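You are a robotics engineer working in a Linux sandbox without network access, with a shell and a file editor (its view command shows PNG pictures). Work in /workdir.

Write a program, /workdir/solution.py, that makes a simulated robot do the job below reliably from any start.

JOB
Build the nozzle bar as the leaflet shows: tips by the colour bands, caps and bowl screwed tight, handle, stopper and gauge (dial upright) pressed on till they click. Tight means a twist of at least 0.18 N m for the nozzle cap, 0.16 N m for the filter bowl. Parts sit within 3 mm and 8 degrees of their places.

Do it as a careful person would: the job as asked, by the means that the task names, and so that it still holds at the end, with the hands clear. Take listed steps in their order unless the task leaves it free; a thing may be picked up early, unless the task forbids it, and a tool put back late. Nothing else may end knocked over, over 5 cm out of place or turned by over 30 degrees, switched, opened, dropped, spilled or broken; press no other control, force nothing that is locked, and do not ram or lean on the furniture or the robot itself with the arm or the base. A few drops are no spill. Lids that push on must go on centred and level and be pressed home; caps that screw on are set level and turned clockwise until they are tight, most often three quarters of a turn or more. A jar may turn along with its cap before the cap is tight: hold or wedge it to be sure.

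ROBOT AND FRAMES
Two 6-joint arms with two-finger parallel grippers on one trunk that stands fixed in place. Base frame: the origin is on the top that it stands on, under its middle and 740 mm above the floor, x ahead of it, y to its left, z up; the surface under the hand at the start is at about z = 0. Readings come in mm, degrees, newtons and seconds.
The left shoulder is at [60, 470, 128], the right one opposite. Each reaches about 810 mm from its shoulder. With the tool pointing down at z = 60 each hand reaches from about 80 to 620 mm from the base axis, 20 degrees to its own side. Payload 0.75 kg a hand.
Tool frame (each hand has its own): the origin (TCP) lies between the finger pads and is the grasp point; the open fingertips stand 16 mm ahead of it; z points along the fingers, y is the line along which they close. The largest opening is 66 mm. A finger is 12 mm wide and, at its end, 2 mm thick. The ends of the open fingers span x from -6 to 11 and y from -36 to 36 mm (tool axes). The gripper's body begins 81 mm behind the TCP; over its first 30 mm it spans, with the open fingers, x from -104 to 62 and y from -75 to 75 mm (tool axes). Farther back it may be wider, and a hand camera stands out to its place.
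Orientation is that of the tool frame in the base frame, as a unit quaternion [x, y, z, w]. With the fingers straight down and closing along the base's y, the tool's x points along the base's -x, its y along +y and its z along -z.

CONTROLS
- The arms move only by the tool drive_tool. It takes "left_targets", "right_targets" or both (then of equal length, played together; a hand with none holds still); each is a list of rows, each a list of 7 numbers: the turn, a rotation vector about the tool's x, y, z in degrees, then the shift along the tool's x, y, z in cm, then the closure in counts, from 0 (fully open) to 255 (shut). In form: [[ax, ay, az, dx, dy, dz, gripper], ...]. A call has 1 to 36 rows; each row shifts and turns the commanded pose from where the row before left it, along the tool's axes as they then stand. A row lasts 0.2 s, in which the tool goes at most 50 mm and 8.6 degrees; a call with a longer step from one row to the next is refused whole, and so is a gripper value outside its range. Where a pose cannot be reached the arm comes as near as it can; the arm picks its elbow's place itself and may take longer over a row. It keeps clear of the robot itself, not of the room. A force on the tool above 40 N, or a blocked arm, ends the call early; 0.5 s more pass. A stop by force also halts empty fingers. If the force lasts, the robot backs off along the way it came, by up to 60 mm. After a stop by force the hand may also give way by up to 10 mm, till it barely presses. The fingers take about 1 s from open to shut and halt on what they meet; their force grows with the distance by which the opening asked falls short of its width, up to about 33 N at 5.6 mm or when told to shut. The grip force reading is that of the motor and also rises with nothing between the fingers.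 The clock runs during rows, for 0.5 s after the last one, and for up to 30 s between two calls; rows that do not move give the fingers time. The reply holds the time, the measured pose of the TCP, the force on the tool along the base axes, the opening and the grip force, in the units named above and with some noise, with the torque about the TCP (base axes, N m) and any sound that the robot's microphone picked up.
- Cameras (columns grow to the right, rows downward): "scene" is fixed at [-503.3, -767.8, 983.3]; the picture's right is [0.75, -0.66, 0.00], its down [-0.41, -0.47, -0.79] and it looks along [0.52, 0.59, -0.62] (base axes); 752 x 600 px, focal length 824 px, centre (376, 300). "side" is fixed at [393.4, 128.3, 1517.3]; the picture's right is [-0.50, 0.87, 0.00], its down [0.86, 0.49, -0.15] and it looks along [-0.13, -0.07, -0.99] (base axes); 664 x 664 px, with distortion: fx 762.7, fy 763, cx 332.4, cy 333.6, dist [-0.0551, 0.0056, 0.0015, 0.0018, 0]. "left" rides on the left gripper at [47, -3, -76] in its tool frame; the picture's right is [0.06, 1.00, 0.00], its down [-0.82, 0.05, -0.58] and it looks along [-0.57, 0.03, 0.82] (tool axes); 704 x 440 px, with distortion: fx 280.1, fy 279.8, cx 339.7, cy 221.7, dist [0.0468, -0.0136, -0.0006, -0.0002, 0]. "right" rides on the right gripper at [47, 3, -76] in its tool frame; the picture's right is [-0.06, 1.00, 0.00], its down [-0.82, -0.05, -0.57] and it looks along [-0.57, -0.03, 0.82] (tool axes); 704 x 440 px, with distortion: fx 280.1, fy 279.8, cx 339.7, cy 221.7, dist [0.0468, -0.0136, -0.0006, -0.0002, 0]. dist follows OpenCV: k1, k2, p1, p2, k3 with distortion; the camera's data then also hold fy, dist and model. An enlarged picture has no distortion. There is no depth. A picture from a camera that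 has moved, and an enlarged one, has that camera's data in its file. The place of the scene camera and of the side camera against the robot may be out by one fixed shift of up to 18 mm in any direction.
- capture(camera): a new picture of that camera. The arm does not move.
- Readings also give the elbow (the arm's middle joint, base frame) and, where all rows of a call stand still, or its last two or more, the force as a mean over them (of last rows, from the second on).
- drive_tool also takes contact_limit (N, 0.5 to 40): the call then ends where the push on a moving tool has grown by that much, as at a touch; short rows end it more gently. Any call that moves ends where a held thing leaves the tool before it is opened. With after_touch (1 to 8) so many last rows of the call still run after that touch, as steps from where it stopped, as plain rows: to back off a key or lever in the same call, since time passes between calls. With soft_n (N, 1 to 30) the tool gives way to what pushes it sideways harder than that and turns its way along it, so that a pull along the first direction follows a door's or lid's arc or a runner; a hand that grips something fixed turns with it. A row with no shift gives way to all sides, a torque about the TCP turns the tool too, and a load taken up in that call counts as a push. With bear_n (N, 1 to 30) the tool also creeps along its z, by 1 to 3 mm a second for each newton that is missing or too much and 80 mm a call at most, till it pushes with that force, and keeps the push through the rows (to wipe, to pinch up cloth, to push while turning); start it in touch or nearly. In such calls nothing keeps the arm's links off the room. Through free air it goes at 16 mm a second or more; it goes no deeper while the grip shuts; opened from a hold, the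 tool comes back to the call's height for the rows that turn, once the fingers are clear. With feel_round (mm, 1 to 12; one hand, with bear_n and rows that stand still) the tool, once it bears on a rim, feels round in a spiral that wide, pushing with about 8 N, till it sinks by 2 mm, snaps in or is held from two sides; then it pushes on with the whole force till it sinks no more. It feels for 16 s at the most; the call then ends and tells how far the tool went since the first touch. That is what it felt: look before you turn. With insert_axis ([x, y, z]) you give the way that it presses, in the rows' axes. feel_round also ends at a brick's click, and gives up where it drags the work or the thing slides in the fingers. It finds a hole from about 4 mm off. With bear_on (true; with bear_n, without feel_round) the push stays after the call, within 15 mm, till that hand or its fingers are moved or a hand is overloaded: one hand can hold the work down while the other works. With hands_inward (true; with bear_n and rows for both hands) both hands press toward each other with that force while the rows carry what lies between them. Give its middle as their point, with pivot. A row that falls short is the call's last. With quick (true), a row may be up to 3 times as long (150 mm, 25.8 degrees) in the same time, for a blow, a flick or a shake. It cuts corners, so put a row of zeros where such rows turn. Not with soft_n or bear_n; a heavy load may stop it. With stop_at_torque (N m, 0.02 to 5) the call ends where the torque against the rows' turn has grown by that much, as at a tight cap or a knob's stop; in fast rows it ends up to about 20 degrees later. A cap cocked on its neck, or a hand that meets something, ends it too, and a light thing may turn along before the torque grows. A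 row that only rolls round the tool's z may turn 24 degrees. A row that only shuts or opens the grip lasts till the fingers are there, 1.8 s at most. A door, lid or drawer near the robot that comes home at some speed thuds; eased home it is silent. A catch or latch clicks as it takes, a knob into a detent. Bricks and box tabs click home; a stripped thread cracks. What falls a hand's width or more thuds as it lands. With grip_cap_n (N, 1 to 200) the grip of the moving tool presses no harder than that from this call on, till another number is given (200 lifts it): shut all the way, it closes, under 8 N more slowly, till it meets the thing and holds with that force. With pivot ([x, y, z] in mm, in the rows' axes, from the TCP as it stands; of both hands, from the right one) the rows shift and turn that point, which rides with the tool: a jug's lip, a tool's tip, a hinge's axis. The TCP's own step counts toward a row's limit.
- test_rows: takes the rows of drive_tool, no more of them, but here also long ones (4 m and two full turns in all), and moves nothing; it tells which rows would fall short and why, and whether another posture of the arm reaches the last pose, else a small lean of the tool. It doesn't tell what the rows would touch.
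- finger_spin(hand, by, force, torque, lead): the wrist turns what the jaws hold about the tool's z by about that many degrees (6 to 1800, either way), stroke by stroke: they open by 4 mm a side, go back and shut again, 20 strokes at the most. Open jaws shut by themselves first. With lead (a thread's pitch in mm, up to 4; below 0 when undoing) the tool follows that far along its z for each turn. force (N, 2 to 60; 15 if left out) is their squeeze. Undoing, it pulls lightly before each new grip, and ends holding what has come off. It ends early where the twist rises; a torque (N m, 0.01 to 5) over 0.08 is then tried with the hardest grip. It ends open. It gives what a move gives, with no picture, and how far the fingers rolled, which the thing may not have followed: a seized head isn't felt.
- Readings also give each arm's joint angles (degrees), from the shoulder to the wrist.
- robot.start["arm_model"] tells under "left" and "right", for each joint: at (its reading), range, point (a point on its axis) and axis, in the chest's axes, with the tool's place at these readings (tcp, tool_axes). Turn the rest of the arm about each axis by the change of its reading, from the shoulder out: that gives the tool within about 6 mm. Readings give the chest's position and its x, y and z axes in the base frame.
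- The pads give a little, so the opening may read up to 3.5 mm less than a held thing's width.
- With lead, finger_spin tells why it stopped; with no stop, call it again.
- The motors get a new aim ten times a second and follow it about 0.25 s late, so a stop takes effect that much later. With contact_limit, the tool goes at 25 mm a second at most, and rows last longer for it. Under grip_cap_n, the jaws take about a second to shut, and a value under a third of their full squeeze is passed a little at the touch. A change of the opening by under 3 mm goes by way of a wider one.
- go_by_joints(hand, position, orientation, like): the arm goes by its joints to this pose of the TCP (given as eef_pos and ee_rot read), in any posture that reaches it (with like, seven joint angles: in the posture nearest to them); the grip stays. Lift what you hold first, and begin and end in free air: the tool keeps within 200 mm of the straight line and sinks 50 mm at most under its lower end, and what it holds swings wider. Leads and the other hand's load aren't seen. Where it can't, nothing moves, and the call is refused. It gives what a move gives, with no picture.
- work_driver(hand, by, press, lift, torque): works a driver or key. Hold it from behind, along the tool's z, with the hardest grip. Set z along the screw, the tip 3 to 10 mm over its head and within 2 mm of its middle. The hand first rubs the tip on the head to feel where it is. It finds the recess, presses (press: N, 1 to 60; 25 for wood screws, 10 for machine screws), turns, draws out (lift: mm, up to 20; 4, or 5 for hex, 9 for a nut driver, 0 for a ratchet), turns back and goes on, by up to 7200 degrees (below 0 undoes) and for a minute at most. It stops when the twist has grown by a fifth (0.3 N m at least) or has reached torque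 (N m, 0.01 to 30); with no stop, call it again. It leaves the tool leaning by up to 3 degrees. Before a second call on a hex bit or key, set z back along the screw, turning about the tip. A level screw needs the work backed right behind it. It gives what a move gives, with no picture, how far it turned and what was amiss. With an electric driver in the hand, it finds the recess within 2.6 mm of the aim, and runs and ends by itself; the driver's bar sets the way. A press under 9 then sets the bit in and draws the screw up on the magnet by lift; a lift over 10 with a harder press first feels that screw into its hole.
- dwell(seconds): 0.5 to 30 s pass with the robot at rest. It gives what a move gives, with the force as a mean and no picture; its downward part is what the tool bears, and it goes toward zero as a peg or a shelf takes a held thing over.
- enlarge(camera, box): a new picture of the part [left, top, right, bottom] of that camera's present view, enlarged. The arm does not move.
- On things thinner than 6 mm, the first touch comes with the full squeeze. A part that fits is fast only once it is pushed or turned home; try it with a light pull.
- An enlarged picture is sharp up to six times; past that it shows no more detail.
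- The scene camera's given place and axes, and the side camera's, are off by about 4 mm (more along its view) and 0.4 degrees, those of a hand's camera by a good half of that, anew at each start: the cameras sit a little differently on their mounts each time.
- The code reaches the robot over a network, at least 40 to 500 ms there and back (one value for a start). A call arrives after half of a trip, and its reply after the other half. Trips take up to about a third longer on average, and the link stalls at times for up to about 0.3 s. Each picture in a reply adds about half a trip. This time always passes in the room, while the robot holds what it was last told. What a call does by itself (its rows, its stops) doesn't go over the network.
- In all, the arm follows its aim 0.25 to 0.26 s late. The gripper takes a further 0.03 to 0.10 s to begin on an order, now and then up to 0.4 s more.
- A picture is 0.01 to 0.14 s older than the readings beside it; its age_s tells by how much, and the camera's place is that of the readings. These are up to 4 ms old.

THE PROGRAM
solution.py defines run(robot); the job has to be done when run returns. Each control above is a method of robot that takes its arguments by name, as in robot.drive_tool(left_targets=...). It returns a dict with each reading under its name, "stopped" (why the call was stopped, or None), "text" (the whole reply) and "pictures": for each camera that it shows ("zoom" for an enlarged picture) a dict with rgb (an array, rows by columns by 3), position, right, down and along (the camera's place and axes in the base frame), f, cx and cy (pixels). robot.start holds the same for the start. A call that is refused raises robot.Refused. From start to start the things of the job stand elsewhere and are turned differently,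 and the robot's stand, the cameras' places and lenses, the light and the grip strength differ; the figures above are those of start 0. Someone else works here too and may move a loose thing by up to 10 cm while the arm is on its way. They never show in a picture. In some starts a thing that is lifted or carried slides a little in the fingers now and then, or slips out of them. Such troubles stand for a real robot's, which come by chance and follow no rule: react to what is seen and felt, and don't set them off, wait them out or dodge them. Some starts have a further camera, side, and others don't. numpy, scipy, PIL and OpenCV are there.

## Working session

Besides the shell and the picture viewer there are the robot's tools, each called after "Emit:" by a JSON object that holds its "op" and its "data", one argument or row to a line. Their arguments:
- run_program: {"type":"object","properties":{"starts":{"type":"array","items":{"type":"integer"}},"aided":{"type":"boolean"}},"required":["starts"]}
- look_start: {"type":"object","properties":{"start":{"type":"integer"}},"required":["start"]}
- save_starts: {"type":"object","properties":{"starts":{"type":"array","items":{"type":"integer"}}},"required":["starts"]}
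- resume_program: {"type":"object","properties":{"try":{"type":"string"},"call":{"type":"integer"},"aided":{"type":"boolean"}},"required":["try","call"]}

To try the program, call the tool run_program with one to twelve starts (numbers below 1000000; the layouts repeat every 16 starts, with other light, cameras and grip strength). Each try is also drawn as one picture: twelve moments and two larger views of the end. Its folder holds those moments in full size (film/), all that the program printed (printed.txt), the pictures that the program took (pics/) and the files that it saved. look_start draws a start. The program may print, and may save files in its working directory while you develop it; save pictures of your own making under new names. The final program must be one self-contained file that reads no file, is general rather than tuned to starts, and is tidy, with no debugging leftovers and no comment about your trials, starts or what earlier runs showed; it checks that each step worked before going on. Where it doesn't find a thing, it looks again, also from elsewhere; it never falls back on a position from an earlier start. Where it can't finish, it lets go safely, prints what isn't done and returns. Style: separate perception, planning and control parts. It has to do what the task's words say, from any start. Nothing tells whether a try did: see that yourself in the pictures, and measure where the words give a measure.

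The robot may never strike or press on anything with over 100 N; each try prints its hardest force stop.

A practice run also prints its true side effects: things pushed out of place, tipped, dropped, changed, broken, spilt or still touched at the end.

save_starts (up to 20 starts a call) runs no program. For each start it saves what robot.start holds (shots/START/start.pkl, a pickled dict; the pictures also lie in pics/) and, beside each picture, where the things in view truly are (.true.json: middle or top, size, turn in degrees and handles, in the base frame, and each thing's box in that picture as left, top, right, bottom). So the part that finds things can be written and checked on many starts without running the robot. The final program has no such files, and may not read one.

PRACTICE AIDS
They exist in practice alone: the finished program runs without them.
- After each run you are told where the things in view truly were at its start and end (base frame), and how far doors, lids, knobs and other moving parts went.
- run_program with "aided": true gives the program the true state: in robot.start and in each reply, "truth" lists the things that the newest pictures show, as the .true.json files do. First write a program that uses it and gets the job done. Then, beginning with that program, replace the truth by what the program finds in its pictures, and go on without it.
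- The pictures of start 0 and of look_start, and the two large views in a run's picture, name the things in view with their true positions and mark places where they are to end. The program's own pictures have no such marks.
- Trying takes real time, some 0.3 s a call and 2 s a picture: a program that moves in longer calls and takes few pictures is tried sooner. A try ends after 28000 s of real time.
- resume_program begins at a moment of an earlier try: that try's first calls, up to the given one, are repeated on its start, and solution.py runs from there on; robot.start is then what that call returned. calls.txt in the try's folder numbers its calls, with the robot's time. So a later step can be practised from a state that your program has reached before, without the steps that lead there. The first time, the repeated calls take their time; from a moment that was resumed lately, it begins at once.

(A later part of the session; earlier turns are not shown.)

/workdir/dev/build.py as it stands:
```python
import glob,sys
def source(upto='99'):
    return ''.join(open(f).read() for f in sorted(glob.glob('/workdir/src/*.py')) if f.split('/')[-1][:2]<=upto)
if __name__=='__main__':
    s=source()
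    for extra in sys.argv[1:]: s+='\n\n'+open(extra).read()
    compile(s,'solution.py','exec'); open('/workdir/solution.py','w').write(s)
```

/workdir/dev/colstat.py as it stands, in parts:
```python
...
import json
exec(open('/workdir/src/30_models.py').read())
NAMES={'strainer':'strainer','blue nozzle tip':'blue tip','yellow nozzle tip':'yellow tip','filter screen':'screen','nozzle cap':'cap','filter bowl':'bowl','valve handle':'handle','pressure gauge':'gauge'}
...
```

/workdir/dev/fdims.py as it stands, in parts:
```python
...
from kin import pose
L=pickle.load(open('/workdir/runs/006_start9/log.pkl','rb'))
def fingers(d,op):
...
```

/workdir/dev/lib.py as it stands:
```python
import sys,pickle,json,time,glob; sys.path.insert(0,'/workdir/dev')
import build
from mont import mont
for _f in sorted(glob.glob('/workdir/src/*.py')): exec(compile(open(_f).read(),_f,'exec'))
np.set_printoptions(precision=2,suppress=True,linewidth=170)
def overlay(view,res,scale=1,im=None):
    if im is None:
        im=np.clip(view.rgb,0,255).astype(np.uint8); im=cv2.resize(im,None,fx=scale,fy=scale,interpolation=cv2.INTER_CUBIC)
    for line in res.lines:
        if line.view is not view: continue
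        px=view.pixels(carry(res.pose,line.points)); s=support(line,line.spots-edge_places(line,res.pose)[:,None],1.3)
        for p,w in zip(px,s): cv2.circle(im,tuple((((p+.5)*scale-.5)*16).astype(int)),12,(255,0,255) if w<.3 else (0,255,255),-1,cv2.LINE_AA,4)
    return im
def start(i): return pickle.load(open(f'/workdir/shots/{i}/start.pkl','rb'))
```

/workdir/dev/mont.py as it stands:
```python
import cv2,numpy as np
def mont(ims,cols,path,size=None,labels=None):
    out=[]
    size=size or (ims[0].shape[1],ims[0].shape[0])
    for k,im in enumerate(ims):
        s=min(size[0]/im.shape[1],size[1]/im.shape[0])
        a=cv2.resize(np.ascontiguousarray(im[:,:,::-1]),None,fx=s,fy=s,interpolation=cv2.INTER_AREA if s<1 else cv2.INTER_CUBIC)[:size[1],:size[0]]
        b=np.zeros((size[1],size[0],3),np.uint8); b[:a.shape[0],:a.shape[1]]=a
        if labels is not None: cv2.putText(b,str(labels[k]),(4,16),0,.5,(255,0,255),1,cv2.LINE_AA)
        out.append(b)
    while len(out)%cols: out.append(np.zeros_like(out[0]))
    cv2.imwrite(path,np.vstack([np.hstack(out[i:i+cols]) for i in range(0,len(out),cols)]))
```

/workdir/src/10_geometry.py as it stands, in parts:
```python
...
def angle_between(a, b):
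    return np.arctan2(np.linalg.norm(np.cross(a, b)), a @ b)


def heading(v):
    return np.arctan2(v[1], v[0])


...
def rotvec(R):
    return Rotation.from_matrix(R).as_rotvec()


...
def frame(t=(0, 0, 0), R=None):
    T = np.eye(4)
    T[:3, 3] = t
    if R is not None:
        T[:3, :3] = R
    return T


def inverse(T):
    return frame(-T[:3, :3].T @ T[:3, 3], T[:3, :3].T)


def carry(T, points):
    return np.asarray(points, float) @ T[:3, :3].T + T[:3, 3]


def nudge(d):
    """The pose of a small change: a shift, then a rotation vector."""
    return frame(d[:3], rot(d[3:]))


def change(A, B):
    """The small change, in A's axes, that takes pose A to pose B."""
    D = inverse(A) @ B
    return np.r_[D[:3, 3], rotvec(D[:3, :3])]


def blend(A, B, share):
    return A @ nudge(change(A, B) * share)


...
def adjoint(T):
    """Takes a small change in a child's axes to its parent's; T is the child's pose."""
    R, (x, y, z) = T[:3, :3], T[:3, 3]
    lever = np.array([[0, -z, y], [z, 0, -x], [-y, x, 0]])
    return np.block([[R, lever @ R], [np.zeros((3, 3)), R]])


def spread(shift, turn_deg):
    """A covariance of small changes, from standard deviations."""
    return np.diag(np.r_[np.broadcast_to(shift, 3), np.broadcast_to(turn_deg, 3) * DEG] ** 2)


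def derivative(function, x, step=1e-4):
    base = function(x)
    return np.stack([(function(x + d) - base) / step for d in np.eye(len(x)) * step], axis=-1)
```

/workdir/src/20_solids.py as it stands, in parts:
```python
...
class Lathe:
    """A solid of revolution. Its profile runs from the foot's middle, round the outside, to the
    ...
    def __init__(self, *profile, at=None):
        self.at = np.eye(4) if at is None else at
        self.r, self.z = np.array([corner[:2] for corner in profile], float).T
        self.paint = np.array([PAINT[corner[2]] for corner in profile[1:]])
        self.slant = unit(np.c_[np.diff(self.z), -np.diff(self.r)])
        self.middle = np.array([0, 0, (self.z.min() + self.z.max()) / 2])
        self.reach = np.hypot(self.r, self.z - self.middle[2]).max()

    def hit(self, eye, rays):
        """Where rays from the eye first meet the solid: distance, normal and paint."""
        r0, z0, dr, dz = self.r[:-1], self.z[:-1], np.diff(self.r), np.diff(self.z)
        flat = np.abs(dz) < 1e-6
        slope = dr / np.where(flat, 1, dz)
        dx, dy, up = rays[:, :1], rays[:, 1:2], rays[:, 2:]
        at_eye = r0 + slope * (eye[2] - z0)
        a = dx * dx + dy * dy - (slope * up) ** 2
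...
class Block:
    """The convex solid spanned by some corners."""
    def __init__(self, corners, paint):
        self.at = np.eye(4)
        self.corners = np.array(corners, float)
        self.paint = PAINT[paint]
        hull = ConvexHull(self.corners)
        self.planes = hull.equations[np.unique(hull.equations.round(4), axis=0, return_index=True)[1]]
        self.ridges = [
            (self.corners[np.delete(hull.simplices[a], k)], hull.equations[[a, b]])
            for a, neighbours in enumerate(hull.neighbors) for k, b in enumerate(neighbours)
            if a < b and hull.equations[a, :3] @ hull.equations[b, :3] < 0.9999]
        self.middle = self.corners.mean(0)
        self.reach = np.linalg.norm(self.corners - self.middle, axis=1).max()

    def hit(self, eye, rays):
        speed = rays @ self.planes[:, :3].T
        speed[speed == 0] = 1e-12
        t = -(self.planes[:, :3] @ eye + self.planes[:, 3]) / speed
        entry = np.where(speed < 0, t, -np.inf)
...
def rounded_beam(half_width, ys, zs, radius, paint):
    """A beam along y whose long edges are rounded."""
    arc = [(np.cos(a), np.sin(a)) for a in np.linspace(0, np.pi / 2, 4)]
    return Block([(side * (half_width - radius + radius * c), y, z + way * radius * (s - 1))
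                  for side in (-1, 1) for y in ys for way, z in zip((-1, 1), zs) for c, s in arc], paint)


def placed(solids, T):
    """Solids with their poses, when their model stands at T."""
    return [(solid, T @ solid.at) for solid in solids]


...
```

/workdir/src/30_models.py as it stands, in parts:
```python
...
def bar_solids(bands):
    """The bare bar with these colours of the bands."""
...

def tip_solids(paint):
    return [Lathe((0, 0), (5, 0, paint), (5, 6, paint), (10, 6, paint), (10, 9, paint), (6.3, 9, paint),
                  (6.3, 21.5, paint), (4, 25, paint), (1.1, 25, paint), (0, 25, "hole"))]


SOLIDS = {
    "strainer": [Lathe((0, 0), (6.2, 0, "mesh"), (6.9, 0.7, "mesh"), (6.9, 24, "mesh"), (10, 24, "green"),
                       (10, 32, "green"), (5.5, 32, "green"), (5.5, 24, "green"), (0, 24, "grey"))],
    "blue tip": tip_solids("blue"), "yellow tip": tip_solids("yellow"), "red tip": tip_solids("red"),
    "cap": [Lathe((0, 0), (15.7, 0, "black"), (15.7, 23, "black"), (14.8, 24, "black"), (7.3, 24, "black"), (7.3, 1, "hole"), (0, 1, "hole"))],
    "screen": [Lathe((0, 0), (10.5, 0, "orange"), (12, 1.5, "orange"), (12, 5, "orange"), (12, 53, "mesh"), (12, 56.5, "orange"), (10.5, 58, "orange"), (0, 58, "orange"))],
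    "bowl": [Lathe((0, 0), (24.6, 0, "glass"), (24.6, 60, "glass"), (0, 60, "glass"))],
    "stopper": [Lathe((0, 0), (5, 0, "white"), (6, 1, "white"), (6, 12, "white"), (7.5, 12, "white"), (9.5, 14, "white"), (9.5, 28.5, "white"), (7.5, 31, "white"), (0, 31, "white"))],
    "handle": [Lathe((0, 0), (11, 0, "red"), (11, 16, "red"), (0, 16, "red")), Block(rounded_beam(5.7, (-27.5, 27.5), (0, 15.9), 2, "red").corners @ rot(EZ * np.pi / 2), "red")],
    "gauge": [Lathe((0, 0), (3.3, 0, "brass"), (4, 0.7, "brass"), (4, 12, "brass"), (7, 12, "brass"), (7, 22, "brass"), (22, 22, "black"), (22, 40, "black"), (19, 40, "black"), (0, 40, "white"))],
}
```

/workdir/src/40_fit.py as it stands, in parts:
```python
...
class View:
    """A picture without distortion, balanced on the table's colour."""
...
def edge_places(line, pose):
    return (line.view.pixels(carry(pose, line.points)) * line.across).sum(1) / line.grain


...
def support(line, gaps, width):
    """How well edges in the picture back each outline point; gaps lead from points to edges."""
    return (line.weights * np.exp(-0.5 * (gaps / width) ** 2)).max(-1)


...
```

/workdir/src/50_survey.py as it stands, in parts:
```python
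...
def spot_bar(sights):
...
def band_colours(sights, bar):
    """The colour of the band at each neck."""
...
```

View /workdir/pics/a.png

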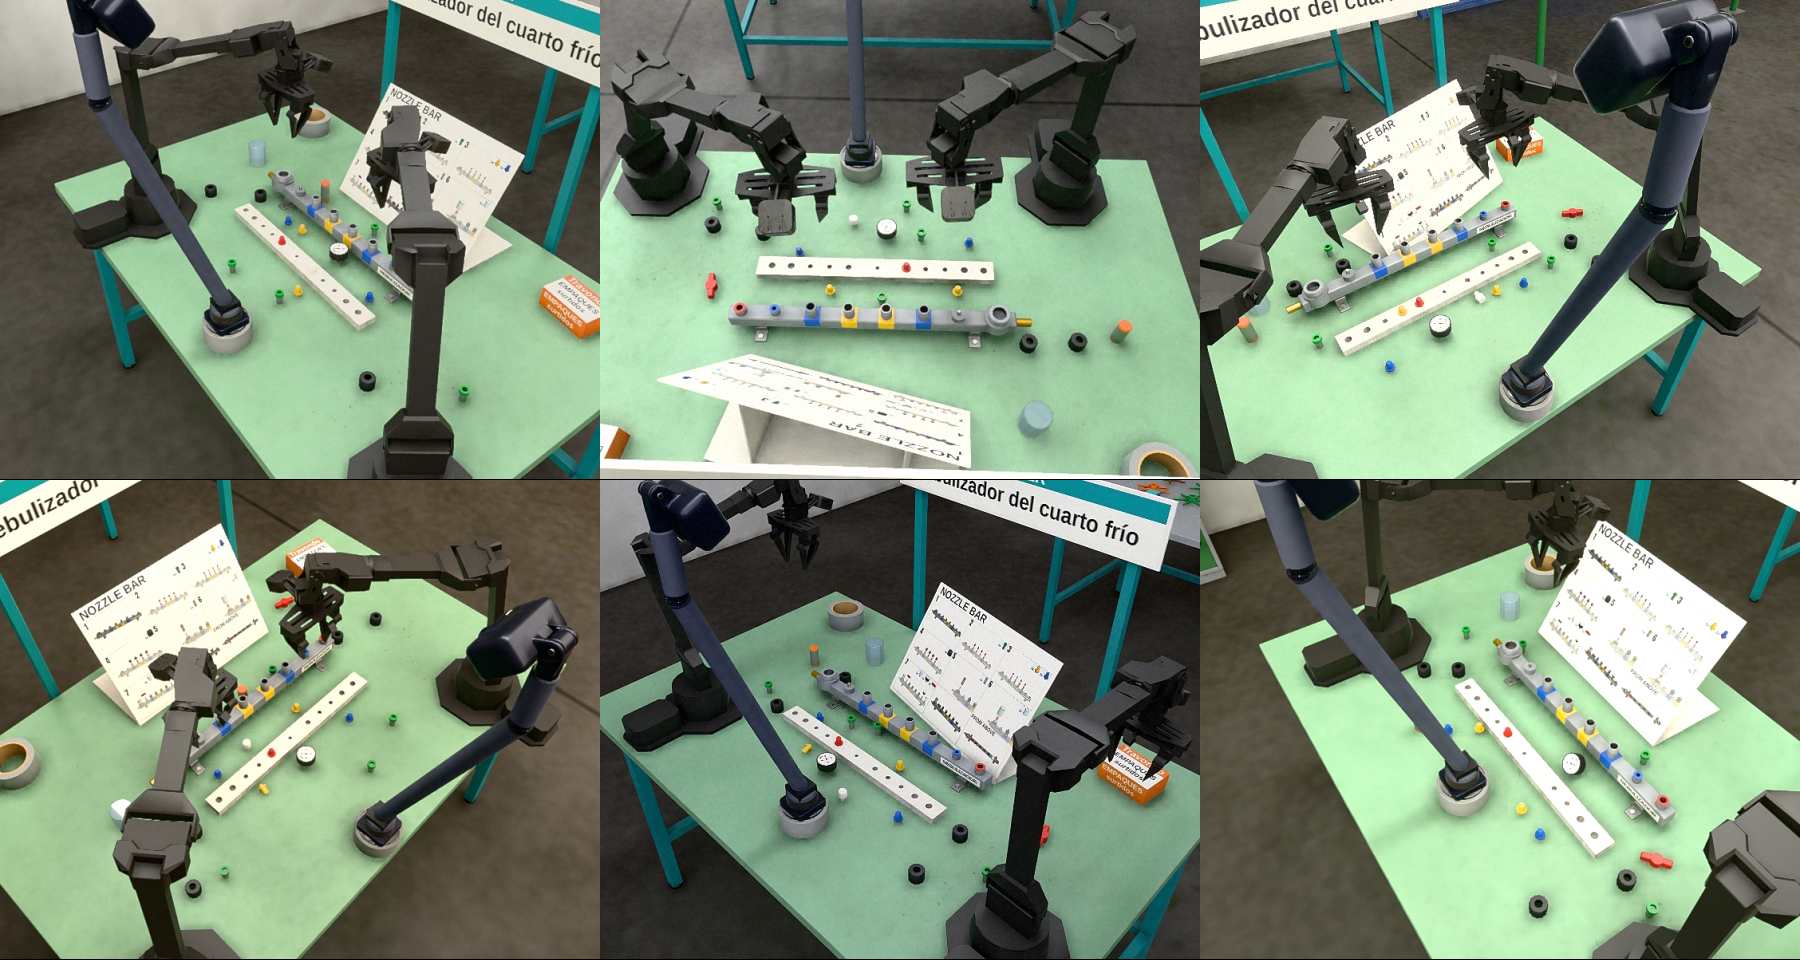

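```bash
cd /workdir && python3 - <<'E'
import json
for n in ('002_right','003_zoom','017_zoom'): print(json.load(open(f'runs/006_start9/pics/{n}.json')))
E
python3 - <<'E'
import re
p='/workdir/src/20_solids.py'; s=open(p).read()
s=s.replace('''        self.reach = np.hypot(self.r, self.z - self.middle[2]).max()

''','''        self.reach = np.hypot(self.r, self.z - self.middle[2]).max()
        self.sides = ConvexHull(np.c_[np.r_[self.r, -self.r], np.r_[self.z, self.z]]).equations

    def distance(self, points):
        """How far points lie outside the solid's hull."""
        flat = np.c_[np.hypot(points[:, 0], points[:, 1]), points[:, 2]]
        return (flat @ self.sides[:, :2].T + self.sides[:, 2]).max(1)

''')
s=s.replace('''        self.reach = np.linalg.norm(self.corners - self.middle, axis=1).max()

''','''        self.reach = np.linalg.norm(self.corners - self.middle, axis=1).max()

    def distance(self, points):
        return (points @ self.planes[:, :3].T + self.planes[:, 3]).max(1)

''')
open(p,'w').write(s)
p='/workdir/src/30_models.py'; s=open(p).read()
s=s[:s.index('def tip_solids')]+'''def tip_solids(paint):
    return [Lathe((0, 0), (5, 0, paint), (5, 6, paint), (10, 6, paint), (10, 9, paint), (6.3, 9, paint),
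                  (6.3, 21.5, paint), (4.1, 25, paint), (1.1, 25, paint), (0, 25, "hole"))]


SOLIDS = {
    "strainer": [Lathe((0, 0), (6.2, 0, "mesh"), (6.9, 0.7, "mesh"), (6.9, 24, "mesh"), (10, 24, "green"),
                       (10, 32, "green"), (5.5, 32, "green"), (5.5, 24, "green"), (0, 24, "grey"))],
    "blue tip": tip_solids("blue"), "yellow tip": tip_solids("yellow"), "red tip": tip_solids("red"),
    "cap": [Lathe((0, 0), (15.7, 0, "black"), (15.7, 22.6, "black"), (14.3, 24, "black"), (7.3, 24, "black"),
                  (7.3, 1, "dark"), (0, 1, "dark"))],
    "screen": [Lathe((0, 0), (10.5, 0, "orange"), (12, 1.5, "orange"), (12, 5, "orange"), (12, 53, "mesh"),
                     (12, 56.5, "orange"), (10.5, 58, "orange"), (0, 58, "orange"))],
    "bowl": [Lathe((0, 0), (24.8, 0, "glass"), (24.8, 60, "glass"), (0, 60, "glass"))],
    "stopper": [Lathe((0, 0), (5, 0, "white"), (6, 1, "white"), (6, 12, "white"), (7.5, 12, "white"),
                      (9.5, 14, "white"), (9.5, 28, "white"), (7, 30.5, "white"), (0, 30.5, "white"))],
    "handle": [Lathe((0, 0), (11, 0, "red"), (11, 16, "red"), (0, 16, "red")),
               Block(rounded_beam(5.55, (-27.5, 27.5), (0, 15.9), 2, "red").corners @ rot(EZ * np.pi / 2), "red")],
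    "gauge": [Lathe((0, 0), (3.3, 0, "brass"), (4, 0.7, "brass"), (4, 12, "brass"), (7, 12, "brass"),
                    (7, 22, "brass"), (22, 22, "black"), (22, 40, "black"), (19, 40, "black"), (0, 40, "white"))],
}


def finger_solids(opening, front=19.0, outside=20.0):
    """Both fingers in the tool's axes, from their tips to 41 mm behind."""
    tip = [(x, y, 16) for x in (1.05, 11) for y in (-0.4, 1.3)]
    root = [(x, y, -25) for x in (-14.2, front) for y in (3.8, outside)]
    return [Block([(x, side * (opening / 2 + y), z) for x, y, z in tip + root], "finger") for side in (-1, 1)]
'''
open(p,'w').write(s)
E
cat > src/60_linkage.py <<'E'


# ======================================================================================
# Planning: an arm's kinematics
# ======================================================================================

JOINT_RANGE = np.array([(-170, 170), (-100, 66), (28, 172), (-170, 170), (12, 122), (-170, 170)]) * DEG
UPPER_ARM, FOREARM, HAND, ELBOW_BEND = 305.85, 300.0, 199.75, 11.227 * DEG


class Linkage:
    """Six joints: waist, shoulder, elbow, forearm roll, wrist and tool roll."""

    def __init__(self, shoulder, mirrored):
        self.shoulder = np.array(shoulder, float)
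        self.signs = np.array([-1, 1, 1, -1, 1, -1]) if mirrored else np.ones(6)

    def frames(self, angles):
        """A point on each joint's axis, that axis, and the tool's pose."""
        waist, shoulder, elbow, twist, wrist, roll = angles * self.signs
        plane = rot(EZ * waist)
        bend = self.shoulder + plane @ rot(EY * (shoulder + ELBOW_BEND))[:, 2] * UPPER_ARM
        fore = plane @ rot(EY * (shoulder + elbow)) @ rot(EZ * twist)
        centre = bend + fore[:, 2] * FOREARM
        R = fore @ rot(EY * wrist) @ rot(EZ * roll)
        points = np.array([self.shoulder, self.shoulder, bend, centre, centre, centre])
        axes = np.array([EZ, plane[:, 1], plane[:, 1], fore[:, 2], fore[:, 1], R[:, 2]])
        return points, axes * self.signs[:, None], frame(centre + R[:, 2] * HAND, R)

    def pose(self, angles):
        return self.frames(angles)[2]

    def jacobian(self, angles):
        """The small change of the tool's pose, in its own axes, for each joint."""
        points, axes, T = self.frames(angles)
        return np.c_[np.cross(axes, T[:3, 3] - points) @ T[:3, :3], axes @ T[:3, :3]].T

    def angles(self, T):
        """The angles for a pose of the tool, elbow up; out of reach, those of the stretched arm."""
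        way = T[:3, 3] - T[:3, 2] * HAND - self.shoulder
        out, span = np.hypot(*way[:2]), np.linalg.norm(way)
        cosine = (UPPER_ARM ** 2 + span ** 2 - FOREARM ** 2) / (2 * UPPER_ARM * span)
        upper = np.arctan2(out, way[2]) - np.arccos(np.clip(cosine, -1, 1))
        fore = np.arctan2(out - UPPER_ARM * np.sin(upper), way[2] - UPPER_ARM * np.cos(upper))
        M = (rot(EZ * heading(way)) @ rot(EY * fore)).T @ T[:3, :3]
        return self.signs * [heading(way), upper - ELBOW_BEND, fore - upper + ELBOW_BEND, heading(M[:, 2]),
                             np.arccos(np.clip(M[2, 2], -1, 1)), np.arctan2(M[2, 1], -M[2, 0])]


def within_range(angles):
    return bool(((angles >= JOINT_RANGE[:, 0]) & (angles <= JOINT_RANGE[:, 1])).all())
E
cat > src/70_arm.py <<'E'


# ======================================================================================
# Control: one arm and its camera
# ======================================================================================

FULL_OPENING = 66.0
# How far each joint trails its command by friction, and how far it may hang in its gears.
FRICTION = np.array([0.2, 0.42, 0.33, 0.08, 0.06, 0.25]) * DEG
GEAR_PLAY = np.array([0.3, 0.2, 0.2, 0.3, 0.3, 0.4]) * DEG


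class Arm:
    """An arm with what is known of its true place: the base's pose in the world, an offset for each
    joint's reading, and the camera's mount. Its paths are lists of joint readings."""

    def __init__(self, robot, hand):
        self.robot, self.hand = robot, hand
        start = robot.start
        shoulder = np.add(start["chest position"], start["arm_model"][hand]["point"][1])
        self.linkage = Linkage(shoulder.round(), hand == "left")
        self.base, self.offsets = np.eye(4), np.zeros(6)
        self.doubt = np.diag(np.r_[np.diag(spread((15, 15, 2), (0.1, 0.1, 1))),
                                   (np.array([1.5, 1.5, 1.5, 3, 3, 3]) * DEG) ** 2])
        self.trail, self.closure = np.zeros(6), 0
        self.note(start)
        self.lens = View(start["pictures"][hand])
        self.mount = inverse(self.linkage.pose(self.angles)) @ self.lens.told

    def note(self, reply):
        """Takes in a reply's readings; the tool's pose sharpens those of the joints."""
        self.reply = reply
        angles = np.delete(self.read("joint angles"), 2) * DEG
        told = frame(self.read("eef_pos"), Rotation.from_quat(self.read("ee_rot")).as_matrix())
        slopes, weights = self.linkage.jacobian(angles), np.linalg.inv(spread(0.1, 0.04))
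        self.angles = angles + np.linalg.solve(slopes.T @ weights @ slopes + np.eye(6) / (0.03 * DEG) ** 2,
                                               slopes.T @ weights @ change(self.linkage.pose(angles), told))
        self.opening = float(self.read("opening"))
        return reply

    def read(self, name):
        return np.array(self.reply[f"{self.hand}_{name}"], float)

    # ----- where it is

    def pose(self, angles):
        return self.base @ self.linkage.pose(angles + self.offsets)

    def angles_for(self, tool):
        return self.linkage.angles(inverse(self.base) @ tool) - self.offsets

    @property
    def tool(self):
        return self.pose(self.angles)

    @property
    def camera(self):
        return self.tool @ self.mount

    def slopes(self, thing):
        """How a thing's pose, as the camera sees it, changes with the base's pose and the offsets."""
        joints = adjoint(inverse(thing) @ self.tool) @ self.linkage.jacobian(self.angles + self.offsets)
        return -np.c_[adjoint(inverse(thing) @ self.base), joints]

    def looseness(self, thing):
        """The covariance of a thing's pose in the camera's axes that no calibration removes."""
        joints = self.slopes(thing)[:, 6:] * GEAR_PLAY
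        lever = adjoint(inverse(thing) @ self.camera)
        return joints @ joints.T + lever @ spread(0.5, 0.25) @ lever.T

    def uncertainty(self, thing):
        slopes = self.slopes(thing)
        return slopes @ self.doubt @ slopes.T + self.looseness(thing)

    def calibrate(self, thing, found):
        """Learns from a fit of a thing whose pose in the world is known."""
        slopes = self.slopes(thing)
        noise = self.looseness(thing) + np.linalg.inv(found.information + np.linalg.inv(spread(100, 30)))
        gain = self.doubt @ slopes.T @ np.linalg.inv(slopes @ self.doubt @ slopes.T + noise)
        step = gain @ change(inverse(self.camera) @ thing, found.pose)
        self.base, self.offsets = self.base @ nudge(step[:6]), self.offsets + step[6:]
        self.doubt = self.doubt - gain @ slopes @ self.doubt

    # ----- looking

    def picture(self):
        self.lens = View(self.note(self.robot.capture(camera=self.hand))["pictures"][self.hand], self.lens.table)
        return self.lens

    def close_up(self, points, zoom):
        """An enlarged picture about the middle of some points in the world."""
        pixels = self.lens.pixels(carry(inverse(self.camera), points))
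        half = self.lens.size / zoom / 2
        middle = np.clip((pixels.min(0) + pixels.max(0)) / 2, half, self.lens.size - half)
        reply = self.robot.enlarge(camera=self.hand, box=[int(v) for v in (*middle - half, *middle + half)])
        return View(self.note(reply)["pictures"]["zoom"], self.lens.table)

    # ----- moving

    def drive(self, rows, **options):
        return self.note(self.robot.drive_tool(**{f"{self.hand}_targets": rows}, **options))

    def rest(self, count):
        return [[0, 0, 0, 0, 0, 0, self.closure]] * count

    def rows(self, path, stride):
        """Rows along a path that lead each joint by its friction, and the lead they end with."""
        corners = np.array([self.angles, *path])
        lengths = [max(np.linalg.norm(step[:3]) / stride, np.linalg.norm(step[3:]) / (stride * 0.17 * DEG), 1e-6)
                   for step in (change(self.linkage.pose(a), self.linkage.pose(b)) for a, b in zip(corners, path))]
        marks = np.r_[0, np.cumsum(lengths)]
        count = int(np.ceil(marks[-1])) + (2 if marks[-1] > 2 else 0)
        pace = np.cumsum(np.minimum(np.minimum(np.arange(1, count + 1), np.arange(count, 0, -1)), 3))
        way = np.array([np.interp(pace / pace[-1] * marks[-1], marks, joint) for joint in corners.T]).T
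        rows, trail, last = [], self.trail, self.angles
        command = self.linkage.pose(last + trail)
        for angles in way:
            moving = np.abs(angles - last) > 0.15 * FRICTION
            trail, last = np.where(moving, np.sign(angles - last) * FRICTION, trail), np.where(moving, angles, last)
            step = change(command, self.linkage.pose(last + trail))
            command = command @ nudge(step)
            rows.append([*map(float, step[3:] / DEG), *map(float, step[:3] / 10), self.closure])
        return rows, trail

    def follow(self, path, stride=35.0, **options):
        """Goes along a path, at most a stride in a row; tells why it was stopped, if it was."""
        rows, trail = self.rows(path, stride)
        short = np.abs(path[-1] - self.angles).max() < 2 * DEG
        rows += self.rest(1)
        for first in range(0, len(rows), 36):
            stopped = self.drive(rows[first:first + 36], **options)["stopped"]
            if stopped:
                self.trail = np.zeros(6)
                return stopped
        self.trail = np.clip(trail + path[-1] - self.angles, -FRICTION, FRICTION) if short else trail
        return None

    def line(self, goal, start=None):
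        """The straight path to a pose."""
        start = self.tool if start is None else start
        step = change(start, goal)
        count = int(np.linalg.norm(step[:3]) / 8 + np.linalg.norm(step[3:]) / (3 * DEG)) + 1
        return [self.angles_for(blend(start, goal, (k + 1) / count)) for k in range(count)]

    def miss(self, goal, point):
        return carry(goal, point) - carry(self.tool, point)

    def trim(self, goal, point):
        """Moves a point of the tool sideways to its goal by the wrist's joints, which have little friction."""
        tool = self.tool
        slopes = adjoint(frame(R=tool[:3, :3]) @ frame(-np.asarray(point))) @ self.linkage.jacobian(
            self.angles + self.offsets)[:, 3:]
        wanted = np.r_[self.miss(goal, point), rotvec(goal[:3, :3] @ tool[:3, :3].T)]
        weights = np.array([1, 1, 0, 5, 5, 5])
        step = np.linalg.lstsq(slopes * weights[:, None], wanted * weights, rcond=None)[0]
        return self.follow([self.angles + np.r_[0, 0, 0, step]], 10.0)

    def settle(self, goal, point=(0, 0, 0), sideways=0.3, upward=1.5):
        """Brings a point of the tool to where it lies at the goal, against the joints' friction."""
        for _ in range(5):
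            miss = self.miss(goal, point)
            askew = np.linalg.norm(change(self.tool, goal)[3:])
            if np.hypot(*miss[:2]) > 3.5 or abs(miss[2]) > upward or askew > 1.5 * DEG:
                self.follow(self.line(goal), 12.0)
            elif np.hypot(*miss[:2]) > sideways:
                self.trim(goal, point)
            else:
                return

    def open_to(self, width):
        self.closure = int(round(255 * (1 - np.clip(width / FULL_OPENING, 0, 1))))
        self.drive(self.rest(1), grip_cap_n=200)

    def grip(self, force):
        self.closure = 255
        self.drive(self.rest(2), grip_cap_n=force)
E
cat > dev/x_common.py <<'E'
import pickle, time
np.set_printoptions(precision=2, suppress=True, linewidth=170)
DOWN = np.diag([-1., 1, -1])
PICS = []
def overlay(view, fits, label=''):
    im = np.clip(view.rgb, 0, 255).astype(np.uint8).copy()
    for res in fits:
        for line in res.lines:
            if line.view is not view: continue
            px = view.pixels(carry(res.pose, line.points)); s = support(line, line.spots - edge_places(line, res.pose)[:, None], 1.3)
            for p, w in zip(px, s): cv2.circle(im, tuple((p * 16).astype(int)), 12, (255, 0, 255) if w < .3 else (0, 255, 255), -1, cv2.LINE_AA, 4)
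    cv2.putText(im, '%d %s ' % (len(PICS), label) + ' '.join('%.2f' % f.score for f in fits), (4, 16), 0, .5, (255, 0, 0), 1, cv2.LINE_AA)
    cv2.imwrite('o%03d.jpg' % len(PICS), im[:, :, ::-1], [1, 92]); PICS.append(1)
def down(p, yaw, pitch=0):
    return frame(p, rot(EZ * yaw) @ DOWN @ rot(EY * pitch))
def show(T): return '%s tilt %.1f yaw %.1f' % (T[:3, 3], min(angle_between(T[:3, 2], EZ), angle_between(T[:3, 2], -EZ)) / DEG, heading(T[:3, 0]) / DEG)
def jpath(arm, *poses):
    out = []; a = arm.angles
    for T in poses:
        b = arm.angles_for(T); assert within_range(b), (b / DEG, T)
        out += [a + (b - a) * s for s in np.linspace(0, 1, 9)[1:]]; a = b
    return out
E
cat > dev/x1.py <<'E'
def run(robot):
    arms = {h: Arm(robot, h) for h in ('left', 'right')}
    sights = [(v, v.told) for v in (View(robot.start['pictures'][c]) for c in ('scene', 'side'))]
    bar = spot_bar(sights); bands = band_colours(sights, bar); BAR = bar_solids(bands)
    print('bar', show(bar))
    log = []
    for h, arm in arms.items():
        s = 1 if h == 'left' else -1
        print(h, arm.mount[:3, 3])
        arm.follow(jpath(arm, down((300, s * 380, 240), 0)))
        arm.open_to(30)
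        arm.picture()
        v = arm.close_up([carry(arm.tool, (6, 0, 8))], 3)
        G = inverse(arm.mount)
        f = fit([v], finger_solids(arm.opening, 13.3, 35.6), G, spread(2.5, .2), up=-G[:3, 2]); overlay(v, [f], 'fingers')
        arm.mount[:3, 3] = inverse(f.pose)[:3, 3]
        print('mount', arm.mount[:3, 3], f.score, arm.opening)
        arm.open_to(66)
    for h, arm in arms.items():
        s = 1 if h == 'left' else -1
        for y, z, yaw in ((190, 190, 0), (190, 150, 60), (110, 150, -60), (240, 130, -130), (140, 130, 10)):
            T = down(carry(bar, (0, s * y, z)), yaw * DEG * s)
            if not within_range(arm.angles_for(T)): print('skip'); continue
            t = time.time(); arm.follow(jpath(arm, T)); m = arm.miss(T, (0, 0, 0))
            v = arm.picture()
            guess = inverse(arm.camera) @ bar
            f = fit([v], BAR, guess, arm.uncertainty(bar), placed(finger_solids(66), inverse(arm.mount))); overlay(v, [f], h)
            print(h, 'miss', m, 'score %.2f' % f.score, 'resid', change(arm.camera @ f.pose @ inverse(bar) @ arm.tool, arm.tool) * [1, 1, 1, 57, 57, 57], '%.1fs' % (time.time() - t))
            if f.score > .2: arm.calibrate(bar, f)
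            print('    base', arm.base[:3, 3], rotvec(arm.base[:3, :3]) / DEG, 'off', arm.offsets / DEG)
        for k in range(4):
            T = arm.tool @ frame(np.random.default_rng(k).normal(size=3) * (1, 3, 8, 20)[k]); n = 0
            T[2, 3] = max(T[2, 3], 120)
            arm.follow(arm.line(T), 12.); m = arm.miss(T, (0, 0, 0)); t = arm.reply['time_s']
            arm.settle(T); print('first', m, 'then', arm.miss(T, (0, 0, 0)), 'time %.1f' % (arm.reply['time_s'] - t))
        arm.follow(jpath(arm, down((300, s * 380, 240), 0)))
E
python3 dev/build.py dev/x_common.py dev/x1.py
```

```text
{'position': [347.7, -466.9, 277.7], 'right': [0.0526, 0.9986, -0.0065], 'down': [0.8292, -0.0401, 0.5577], 'along': [0.5566, -0.0347, -0.8301], 'f': 280.1, 'cx': 339.7, 'cy': 221.7, 'fy': 279.8, 'dist': [0.0468, -0.0136, -0.0006, -0.0002, 0], 'model': 'radial', 'age_s': 0.017}
{'position': [347.7, -466.9, 277.7], 'right': [0.0525, 0.9986, -0.0065], 'down': [0.8292, -0.04, 0.5577], 'along': [0.5566, -0.0347, -0.8301], 'f': 828.6, 'cx': 350.9, 'cy': 328.2, 'age_s': 0.023}
{'position': [347.5, -466.7, 277.7], 'right': [0.0522, 0.9986, -0.0037], 'down': [0.8297, -0.0413, 0.5567], 'along': [0.5558, -0.0321, -0.8308], 'f': 828.6, 'cx': 350.9, 'cy': 328.2, 'age_s': 0.047}
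```

Emit:
{"op": "run_program", "data": {
  "starts": [0]
}}

```text
start 0: the program crashed; ended at 5 s after 3 calls; force stops 0; side effects: none; picture: runs/009_start0/film.png
truly, at the start (base frame, mm): strainer middle [107.0, 161.0, 16.0], turned 35.0 degrees; strainer middle [453.0, 75.0, 16.0], turned 58.0 degrees; strainer middle [138.0, 17.0, 16.0], turned 44.0 degrees; strainer middle [268.0, -390.0, 16.0], turned 162.0 degrees; blue nozzle tip middle [310.0, 233.0, 13.0], turned 104.0 degrees; blue nozzle tip middle [298.0, -90.0, 13.0], turned -14.0 degrees; yellow nozzle tip middle [318.0, 185.0, 13.0], turned 144.0 degrees; yellow nozzle tip middle [185.0, 16.0, 13.0], turned -104.0 degrees; filter screen middle [446.0, 262.0, 29.0], turned -154.0 degrees; nozzle cap middle [219.0, 457.0, 12.0], turned -47.0 degrees; nozzle cap middle [313.0, 363.0, 12.0], turned -160.0 degrees; nozzle cap middle [297.0, -269.0, 12.0], turned 55.0 degrees; nozzle cap middle [147.0, -261.0, 12.0], turned -154.0 degrees; filter bowl middle [405.0, 519.0, 30.0], turned -80.0 degrees; valve handle middle [415.0, -152.0, 8.0], turned 41.0 degrees; pressure gauge middle [323.0, 50.0, 20.0], turned -85.0 degrees
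truly, at the end (base frame, mm): strainer middle [107.0, 161.0, 16.0], turned 35.0 degrees; strainer middle [453.0, 75.0, 16.0], turned 58.0 degrees; strainer middle [138.0, 17.0, 16.0], turned 44.0 degrees; strainer middle [268.0, -390.0, 16.0], turned 162.0 degrees; blue nozzle tip middle [310.0, 233.0, 13.0], turned 104.0 degrees; blue nozzle tip middle [298.0, -90.0, 13.0], turned -14.0 degrees; yellow nozzle tip middle [318.0, 185.0, 13.0], turned 144.0 degrees; yellow nozzle tip middle [185.0, 16.0, 13.0], turned -104.0 degrees; filter screen middle [446.0, 262.0, 29.0], turned -154.0 degrees; nozzle cap middle [219.0, 457.0, 12.0], turned -47.0 degrees; nozzle cap middle [313.0, 363.0, 12.0], turned -160.0 degrees; nozzle cap middle [297.0, -269.0, 12.0], turned 55.0 degrees; nozzle cap middle [147.0, -261.0, 12.0], turned -154.0 degrees; filter bowl middle [405.0, 519.0, 30.0], turned -80.0 degrees; valve handle middle [415.0, -152.0, 8.0], turned 41.0 degrees; pressure gauge middle [323.0, 50.0, 20.0], turned -85.0 degrees
bar [360.  85.   0.] tilt 0.0 yaw 0.0
left [ 47.88  -3.22 -75.16]
Traceback (most recent call last):
  File "solution.py", line 915, in run
    arm.picture()
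    ~~~~~~~~~~~^^
  File "solution.py", line 788, in picture
    self.lens = View(self.note(self.robot.capture(camera=self.hand))["pictures"][self.hand], self.lens.table)
                     ~~~~~~~~~^^^^^^^^^^^^^^^^^^^^^^^^^^^^^^^^^^^^^^
  File "solution.py", line 734, in note
    angles = np.delete(self.read("joint angles"), 2) * DEG
                       ~~~~~~~~~^^^^^^^^^^^^^^^^
  File "solution.py", line 743, in read
    return np.array(self.reply[f"{self.hand}_{name}"], float)
                    ~~~~~~~~~~^^^^^^^^^^^^^^^^^^^^^^^
KeyError: 'left_joint angles'
```

```bash
cd /workdir/dev && python3 - <<'E'
from lib import *
import kin
class R: pass
for i in (0,1,2):
    r=R(); r.start=start(i)
    for h in ('left','right'):
        a=Arm(r,h); T=frame(*kin.pose(r.start,h))
        print(change(a.tool,T),a.mount[:3,3],(inverse(T)@a.lens.told)[:3,3],np.abs(a.linkage.angles(a.tool)-a.angles).max(), np.abs(a.linkage.jacobian(a.angles)-derivative(lambda q:change(a.tool,a.linkage.pose(q)),a.angles)).max())
L=pickle.load(open('/workdir/runs/006_start9/log.pkl','rb'))
for cam,r,p,tag,g in L[:4]: print(cam,tag,list(r))
E
```

```text
[ 0.01 -0.03 -0.09 -0.   -0.   -0.  ] [ 47.88  -3.22 -75.16] [ 47.85  -3.09 -75.1 ] 4.440892098500626e-16 0.012702156483840099
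[ 0.    0.01 -0.01  0.   -0.    0.  ] [ 48.63   2.81 -75.  ] [ 48.62   2.78 -74.99] 7.771561172376096e-16 0.019976876542159516
[-0.03 -0.12 -0.   -0.   -0.    0.  ] [ 46.6   -3.3  -75.08] [ 46.58  -3.16 -75.1 ] 3.3306690738754696e-16 0.015949179293443194
[ 0.06 -0.13  0.04 -0.   -0.    0.  ] [ 46.42   2.   -75.24] [ 46.33   2.15 -75.3 ] 1.1102230246251565e-15 0.01801206326194915
[-0.03  0.03 -0.05 -0.    0.    0.  ] [ 46.59  -2.99 -75.28] [ 46.64  -3.03 -75.22] 6.661338147750939e-16 0.017544857307711936
[ 0.04 -0.03 -0.02 -0.   -0.    0.  ] [ 46.05   2.45 -75.27] [ 45.94   2.47 -75.29] 8.881784197001252e-16 0.017818514680101316
right finger ['stopped', 'text', 'time_s', 'left_eef_pos', 'left_ee_rot', 'left_contact_force', 'left_mean force', 'left_wrist_torque', 'left_opening', 'left_grasp_force', 'left_joint angles', 'left_elbow', 'right_eef_pos', 'right_ee_rot', 'right_contact_force', 'right_mean force', 'right_wrist_torque', 'right_opening', 'right_grasp_force', 'right_joint angles', 'right_elbow', "right joints allow a turn about the tool's z of", 'chest position', 'chest axes', 'pictures']
right fingerzoom ['stopped', 'text', 'time_s', 'left_eef_pos', 'left_ee_rot', 'left_contact_force', 'left_mean force', 'left_wrist_torque', 'left_opening', 'left_grasp_force', 'left_joint angles', 'left_elbow', 'right_eef_pos', 'right_ee_rot', 'right_contact_force', 'right_mean force', 'right_wrist_torque', 'right_opening', 'right_grasp_force', 'right_joint angles', 'right_elbow', "right joints allow a turn about the tool's z of", 'chest position', 'chest axes', 'pictures']
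right finger ['stopped', 'text', 'time_s', 'left_eef_pos', 'left_ee_rot', 'left_contact_force', 'left_mean force', 'left_wrist_torque', 'left_opening', 'left_grasp_force', 'left_joint angles', 'left_elbow', 'right_eef_pos', 'right_ee_rot', 'right_contact_force', 'right_mean force', 'right_wrist_torque', 'right_opening', 'right_grasp_force', 'right_joint angles', 'right_elbow', "right joints allow a turn about the tool's z of", 'chest position', 'chest axes', 'pictures']
right fingerzoom ['stopped', 'text', 'time_s', 'left_eef_pos', 'left_ee_rot', 'left_contact_force', 'left_mean force', 'left_wrist_torque', 'left_opening', 'left_grasp_force', 'left_joint angles', 'left_elbow', 'right_eef_pos', 'right_ee_rot', 'right_contact_force', 'right_mean force', 'right_wrist_torque', 'right_opening', 'right_grasp_force', 'right_joint angles', 'right_elbow', "right joints allow a turn about the tool's z of", 'chest position', 'chest axes', 'pictures']
```

```bash
cd /workdir && python3 - <<'E'
p='/workdir/src/70_arm.py'; s=open(p).read()
s=s.replace('View(self.note(self.robot.capture(camera=self.hand))["pictures"]','View(self.robot.capture(camera=self.hand)["pictures"]').replace('View(self.note(reply)["pictures"]','View(reply["pictures"]')
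open(p,'w').write(s)
E
python3 dev/build.py dev/x_common.py dev/x1.py
```

```text
(no output)
```

Emit:
{"op": "run_program", "data": {
  "starts": [0]
}}

```text
start 0: the program ran to its end; ended at 122 s after 73 calls; force stops 0; side effects: none; picture: runs/010_start0/film.png
truly, at the start (base frame, mm): strainer middle [107.0, 161.0, 16.0], turned 35.0 degrees; strainer middle [453.0, 75.0, 16.0], turned 58.0 degrees; strainer middle [138.0, 17.0, 16.0], turned 44.0 degrees; strainer middle [268.0, -390.0, 16.0], turned 162.0 degrees; blue nozzle tip middle [310.0, 233.0, 13.0], turned 104.0 degrees; blue nozzle tip middle [298.0, -90.0, 13.0], turned -14.0 degrees; yellow nozzle tip middle [318.0, 185.0, 13.0], turned 144.0 degrees; yellow nozzle tip middle [185.0, 16.0, 13.0], turned -104.0 degrees; filter screen middle [446.0, 262.0, 29.0], turned -154.0 degrees; nozzle cap middle [219.0, 457.0, 12.0], turned -47.0 degrees; nozzle cap middle [313.0, 363.0, 12.0], turned -160.0 degrees; nozzle cap middle [297.0, -269.0, 12.0], turned 55.0 degrees; nozzle cap middle [147.0, -261.0, 12.0], turned -154.0 degrees; filter bowl middle [405.0, 519.0, 30.0], turned -80.0 degrees; valve handle middle [415.0, -152.0, 8.0], turned 41.0 degrees; pressure gauge middle [323.0, 50.0, 20.0], turned -85.0 degrees
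truly, at the end (base frame, mm): strainer middle [107.0, 161.0, 16.0], turned 35.0 degrees; strainer middle [453.0, 75.0, 16.0], turned 58.0 degrees; strainer middle [138.0, 17.0, 16.0], turned 44.0 degrees; strainer middle [268.0, -390.0, 16.0], turned 162.0 degrees; blue nozzle tip middle [310.0, 233.0, 13.0], turned 104.0 degrees; blue nozzle tip middle [298.0, -90.0, 13.0], turned -14.0 degrees; yellow nozzle tip middle [318.0, 185.0, 13.0], turned 144.0 degrees; yellow nozzle tip middle [185.0, 16.0, 13.0], turned -104.0 degrees; filter screen middle [446.0, 262.0, 29.0], turned -154.0 degrees; nozzle cap middle [219.0, 457.0, 12.0], turned -47.0 degrees; nozzle cap middle [313.0, 363.0, 12.0], turned -160.0 degrees; nozzle cap middle [297.0, -269.0, 12.0], turned 55.0 degrees; nozzle cap middle [147.0, -261.0, 12.0], turned -154.0 degrees; filter bowl middle [405.0, 519.0, 30.0], turned -80.0 degrees; valve handle middle [415.0, -152.0, 8.0], turned 41.0 degrees; pressure gauge middle [323.0, 50.0, 20.0], turned -85.0 degrees
0.] tilt 0.0 yaw 0.0
left [ 47.88  -3.22 -75.16]
mount [ 51.86  -2.85 -71.6 ] 0.6542694319484039 29.9
right [ 48.63   2.81 -75.  ]
mount [ 49.93   1.65 -71.5 ] 0.7592740733594364 29.9
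left miss [ 0.9  -2.23  2.35] score 0.52 resid [  6.33 -11.11  -2.29  -0.11  -0.86  -1.52] 2.1s
    base [ -7.14 -10.42   0.04] [ 0.   -0.    0.06] off [ 0.33 -0.22 -0.17 -0.52 -0.25  1.83]
left miss [-1.24  2.13 -2.44] score 0.51 resid [-0.33  1.95 -0.73  0.1  -0.12 -0.04] 2.5s
    base [ -7.57 -11.04   0.2 ] [ 0.01 -0.    0.11] off [ 0.25 -0.29 -0.11 -0.59 -0.22  1.75]
left miss [-0.06 -3.06  1.93] score 0.44 resid [-1.15 -2.52 -0.04 -0.17 -0.13 -0.01] 3.6s
    base [-8.65 -9.34  0.24] [ 0.01 -0.    0.04] off [ 0.52 -0.07 -0.38 -0.66 -0.23  2.12]
left miss [-0.3   3.43 -1.04] score 0.25 resid [-2.89 -2.28  0.1   0.18  0.28  0.11] 2.7s
    base [ -9.35 -14.71   0.46] [ 0.01 -0.    0.27] off [-0.   -0.29 -0.05 -0.74 -0.33  1.36]
left miss [ 0.84 -2.09  0.97] score 0.55 resid [-0.46  0.25 -0.25  0.2   0.06  0.09] 4.0s
    base [ -9.06 -14.88   0.48] [ 0.01 -0.    0.28] off [-0.04 -0.35  0.03 -0.69 -0.36  1.28]
first [-0.66  0.56 -0.15] then [-0.69  0.68  0.38] time 6.0
first [-0.47  0.35 -0.66] then [ 0.03 -0.15 -1.14] time 1.2
first [ 1.   -3.39  2.15] then [0.01 0.01 1.01] time 6.0
first [-1.52 -1.43  0.13] then [-0.48 -0.91  0.21] time 6.0
right miss [-1.95  1.59  5.82] score 0.46 resid [ 9.48 -3.36 -3.29 -0.39 -1.92 -0.52] 2.7s
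    base [-10.9   -4.62  -0.07] [ 0.   -0.   -0.19] off [ 0.51 -0.4  -0.06 -1.19 -1.   -0.22]
right miss [-0.4  -2.41 -2.66] score 0.38 resid [-0.88 -1.72  0.94  0.35 -0.17  0.08] 2.9s
    base [-11.09  -4.68   0.02] [-0.  -0.  -0.2] off [ 0.5  -0.38  0.01 -1.22 -0.88 -0.2 ]
right miss [-1.4   1.32  2.84] score 0.49 resid [-0.06  2.32  1.07 -0.03 -0.66 -0.08] 3.8s
    base [-11.62  -8.75   0.17] [-0.   -0.   -0.12] off [ 0.77  0.09 -0.67 -1.17 -0.97  0.13]
right miss [ 2.1  -1.2   2.21] score 0.21 resid [-2.28  1.82 -0.36 -0.26 -0.06 -0.03] 2.9s
    base [-13.56  -6.14   0.35] [-0.01 -0.   -0.29] off [ 0.53  0.07 -0.62 -1.15 -0.96 -0.29]
right miss [-2.58  2.47 -1.82] score 0.50 resid [-0.77 -0.48  0.19 -0.08 -0.08 -0.04] 4.0s
    base [-13.77  -6.04   0.4 ] [-0.01 -0.   -0.31] off [ 0.49  0.08 -0.61 -1.15 -1.01 -0.36]
first [-0.49 -0.55 -0.22] then [ 0.01 -0.13  0.66] time 2.5
first [1.99 0.03 1.28] then [0.26 0.07 1.39] time 6.0
first [ 0.04 -2.29  4.62] then [ 0.2   0.37 -0.26] time 6.0
first [-0.16 -0.2  -1.97] then [-0.7   1.03 -0.18] time 6.1
```

```bash
cd /workdir/dev && python3 - <<'E'
from lib import *
class R: pass
D=[]
for i in range(32):
    r=R(); r.start=start(i)
    for h in ('left','right'):
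        a=Arm(r,h); G=inverse(a.mount)
        f=fit([a.lens],finger_solids(65.9,13.3,35.6),G,spread(2.5,.2),up=-G[:3,2])
        D.append(np.r_[a.mount[:3,3],inverse(f.pose)[:3,3],f.score])
D=np.array(D); D[::2,[1,4]]*=-1
print(D[:12]); g=D[:,6]>.3; print(g.sum(),D[g].mean(0),D[g].std(0),(D[g,3:6]-D[g,:3]).std(0))
mont([cv2.imread(f'../runs/010_start0/o{k:03d}.jpg')[:,:,::-1] for k in (0,1,2,5)],2,'../pics/a.png')
E
```

```text
[[ 47.88   3.22 -75.16  50.81   2.11 -71.13   0.3 ]
 [ 48.63   2.81 -75.    49.63   1.58 -73.67   0.39]
 [ 46.6    3.3  -75.08  46.65   2.4  -72.49   0.25]
 [ 46.42   2.   -75.24  48.55   5.86 -76.74   0.26]
 [ 46.59   2.99 -75.28  50.16   2.22 -76.15   0.28]
 [ 46.05   2.45 -75.27  52.04   3.61 -76.04   0.33]
 [ 46.48   3.2  -75.11  51.12   3.53 -74.49   0.26]
 [ 46.2    1.35 -74.75  45.96   4.02 -76.2    0.21]
 [ 47.2    2.29 -74.99  46.06   3.16 -73.13   0.24]
 [ 47.49   3.94 -75.14  49.64   4.   -75.63   0.32]
 [ 47.59   2.54 -75.22  51.74   4.41 -76.21   0.32]
 [ 47.39   4.1  -74.91  45.45   3.67 -73.09   0.25]]
29 [ 47.4    3.02 -75.07  50.05   3.12 -75.47   0.33] [0.7  0.72 0.17 1.73 1.03 2.08 0.02] [2.04 1.42 2.09]
```

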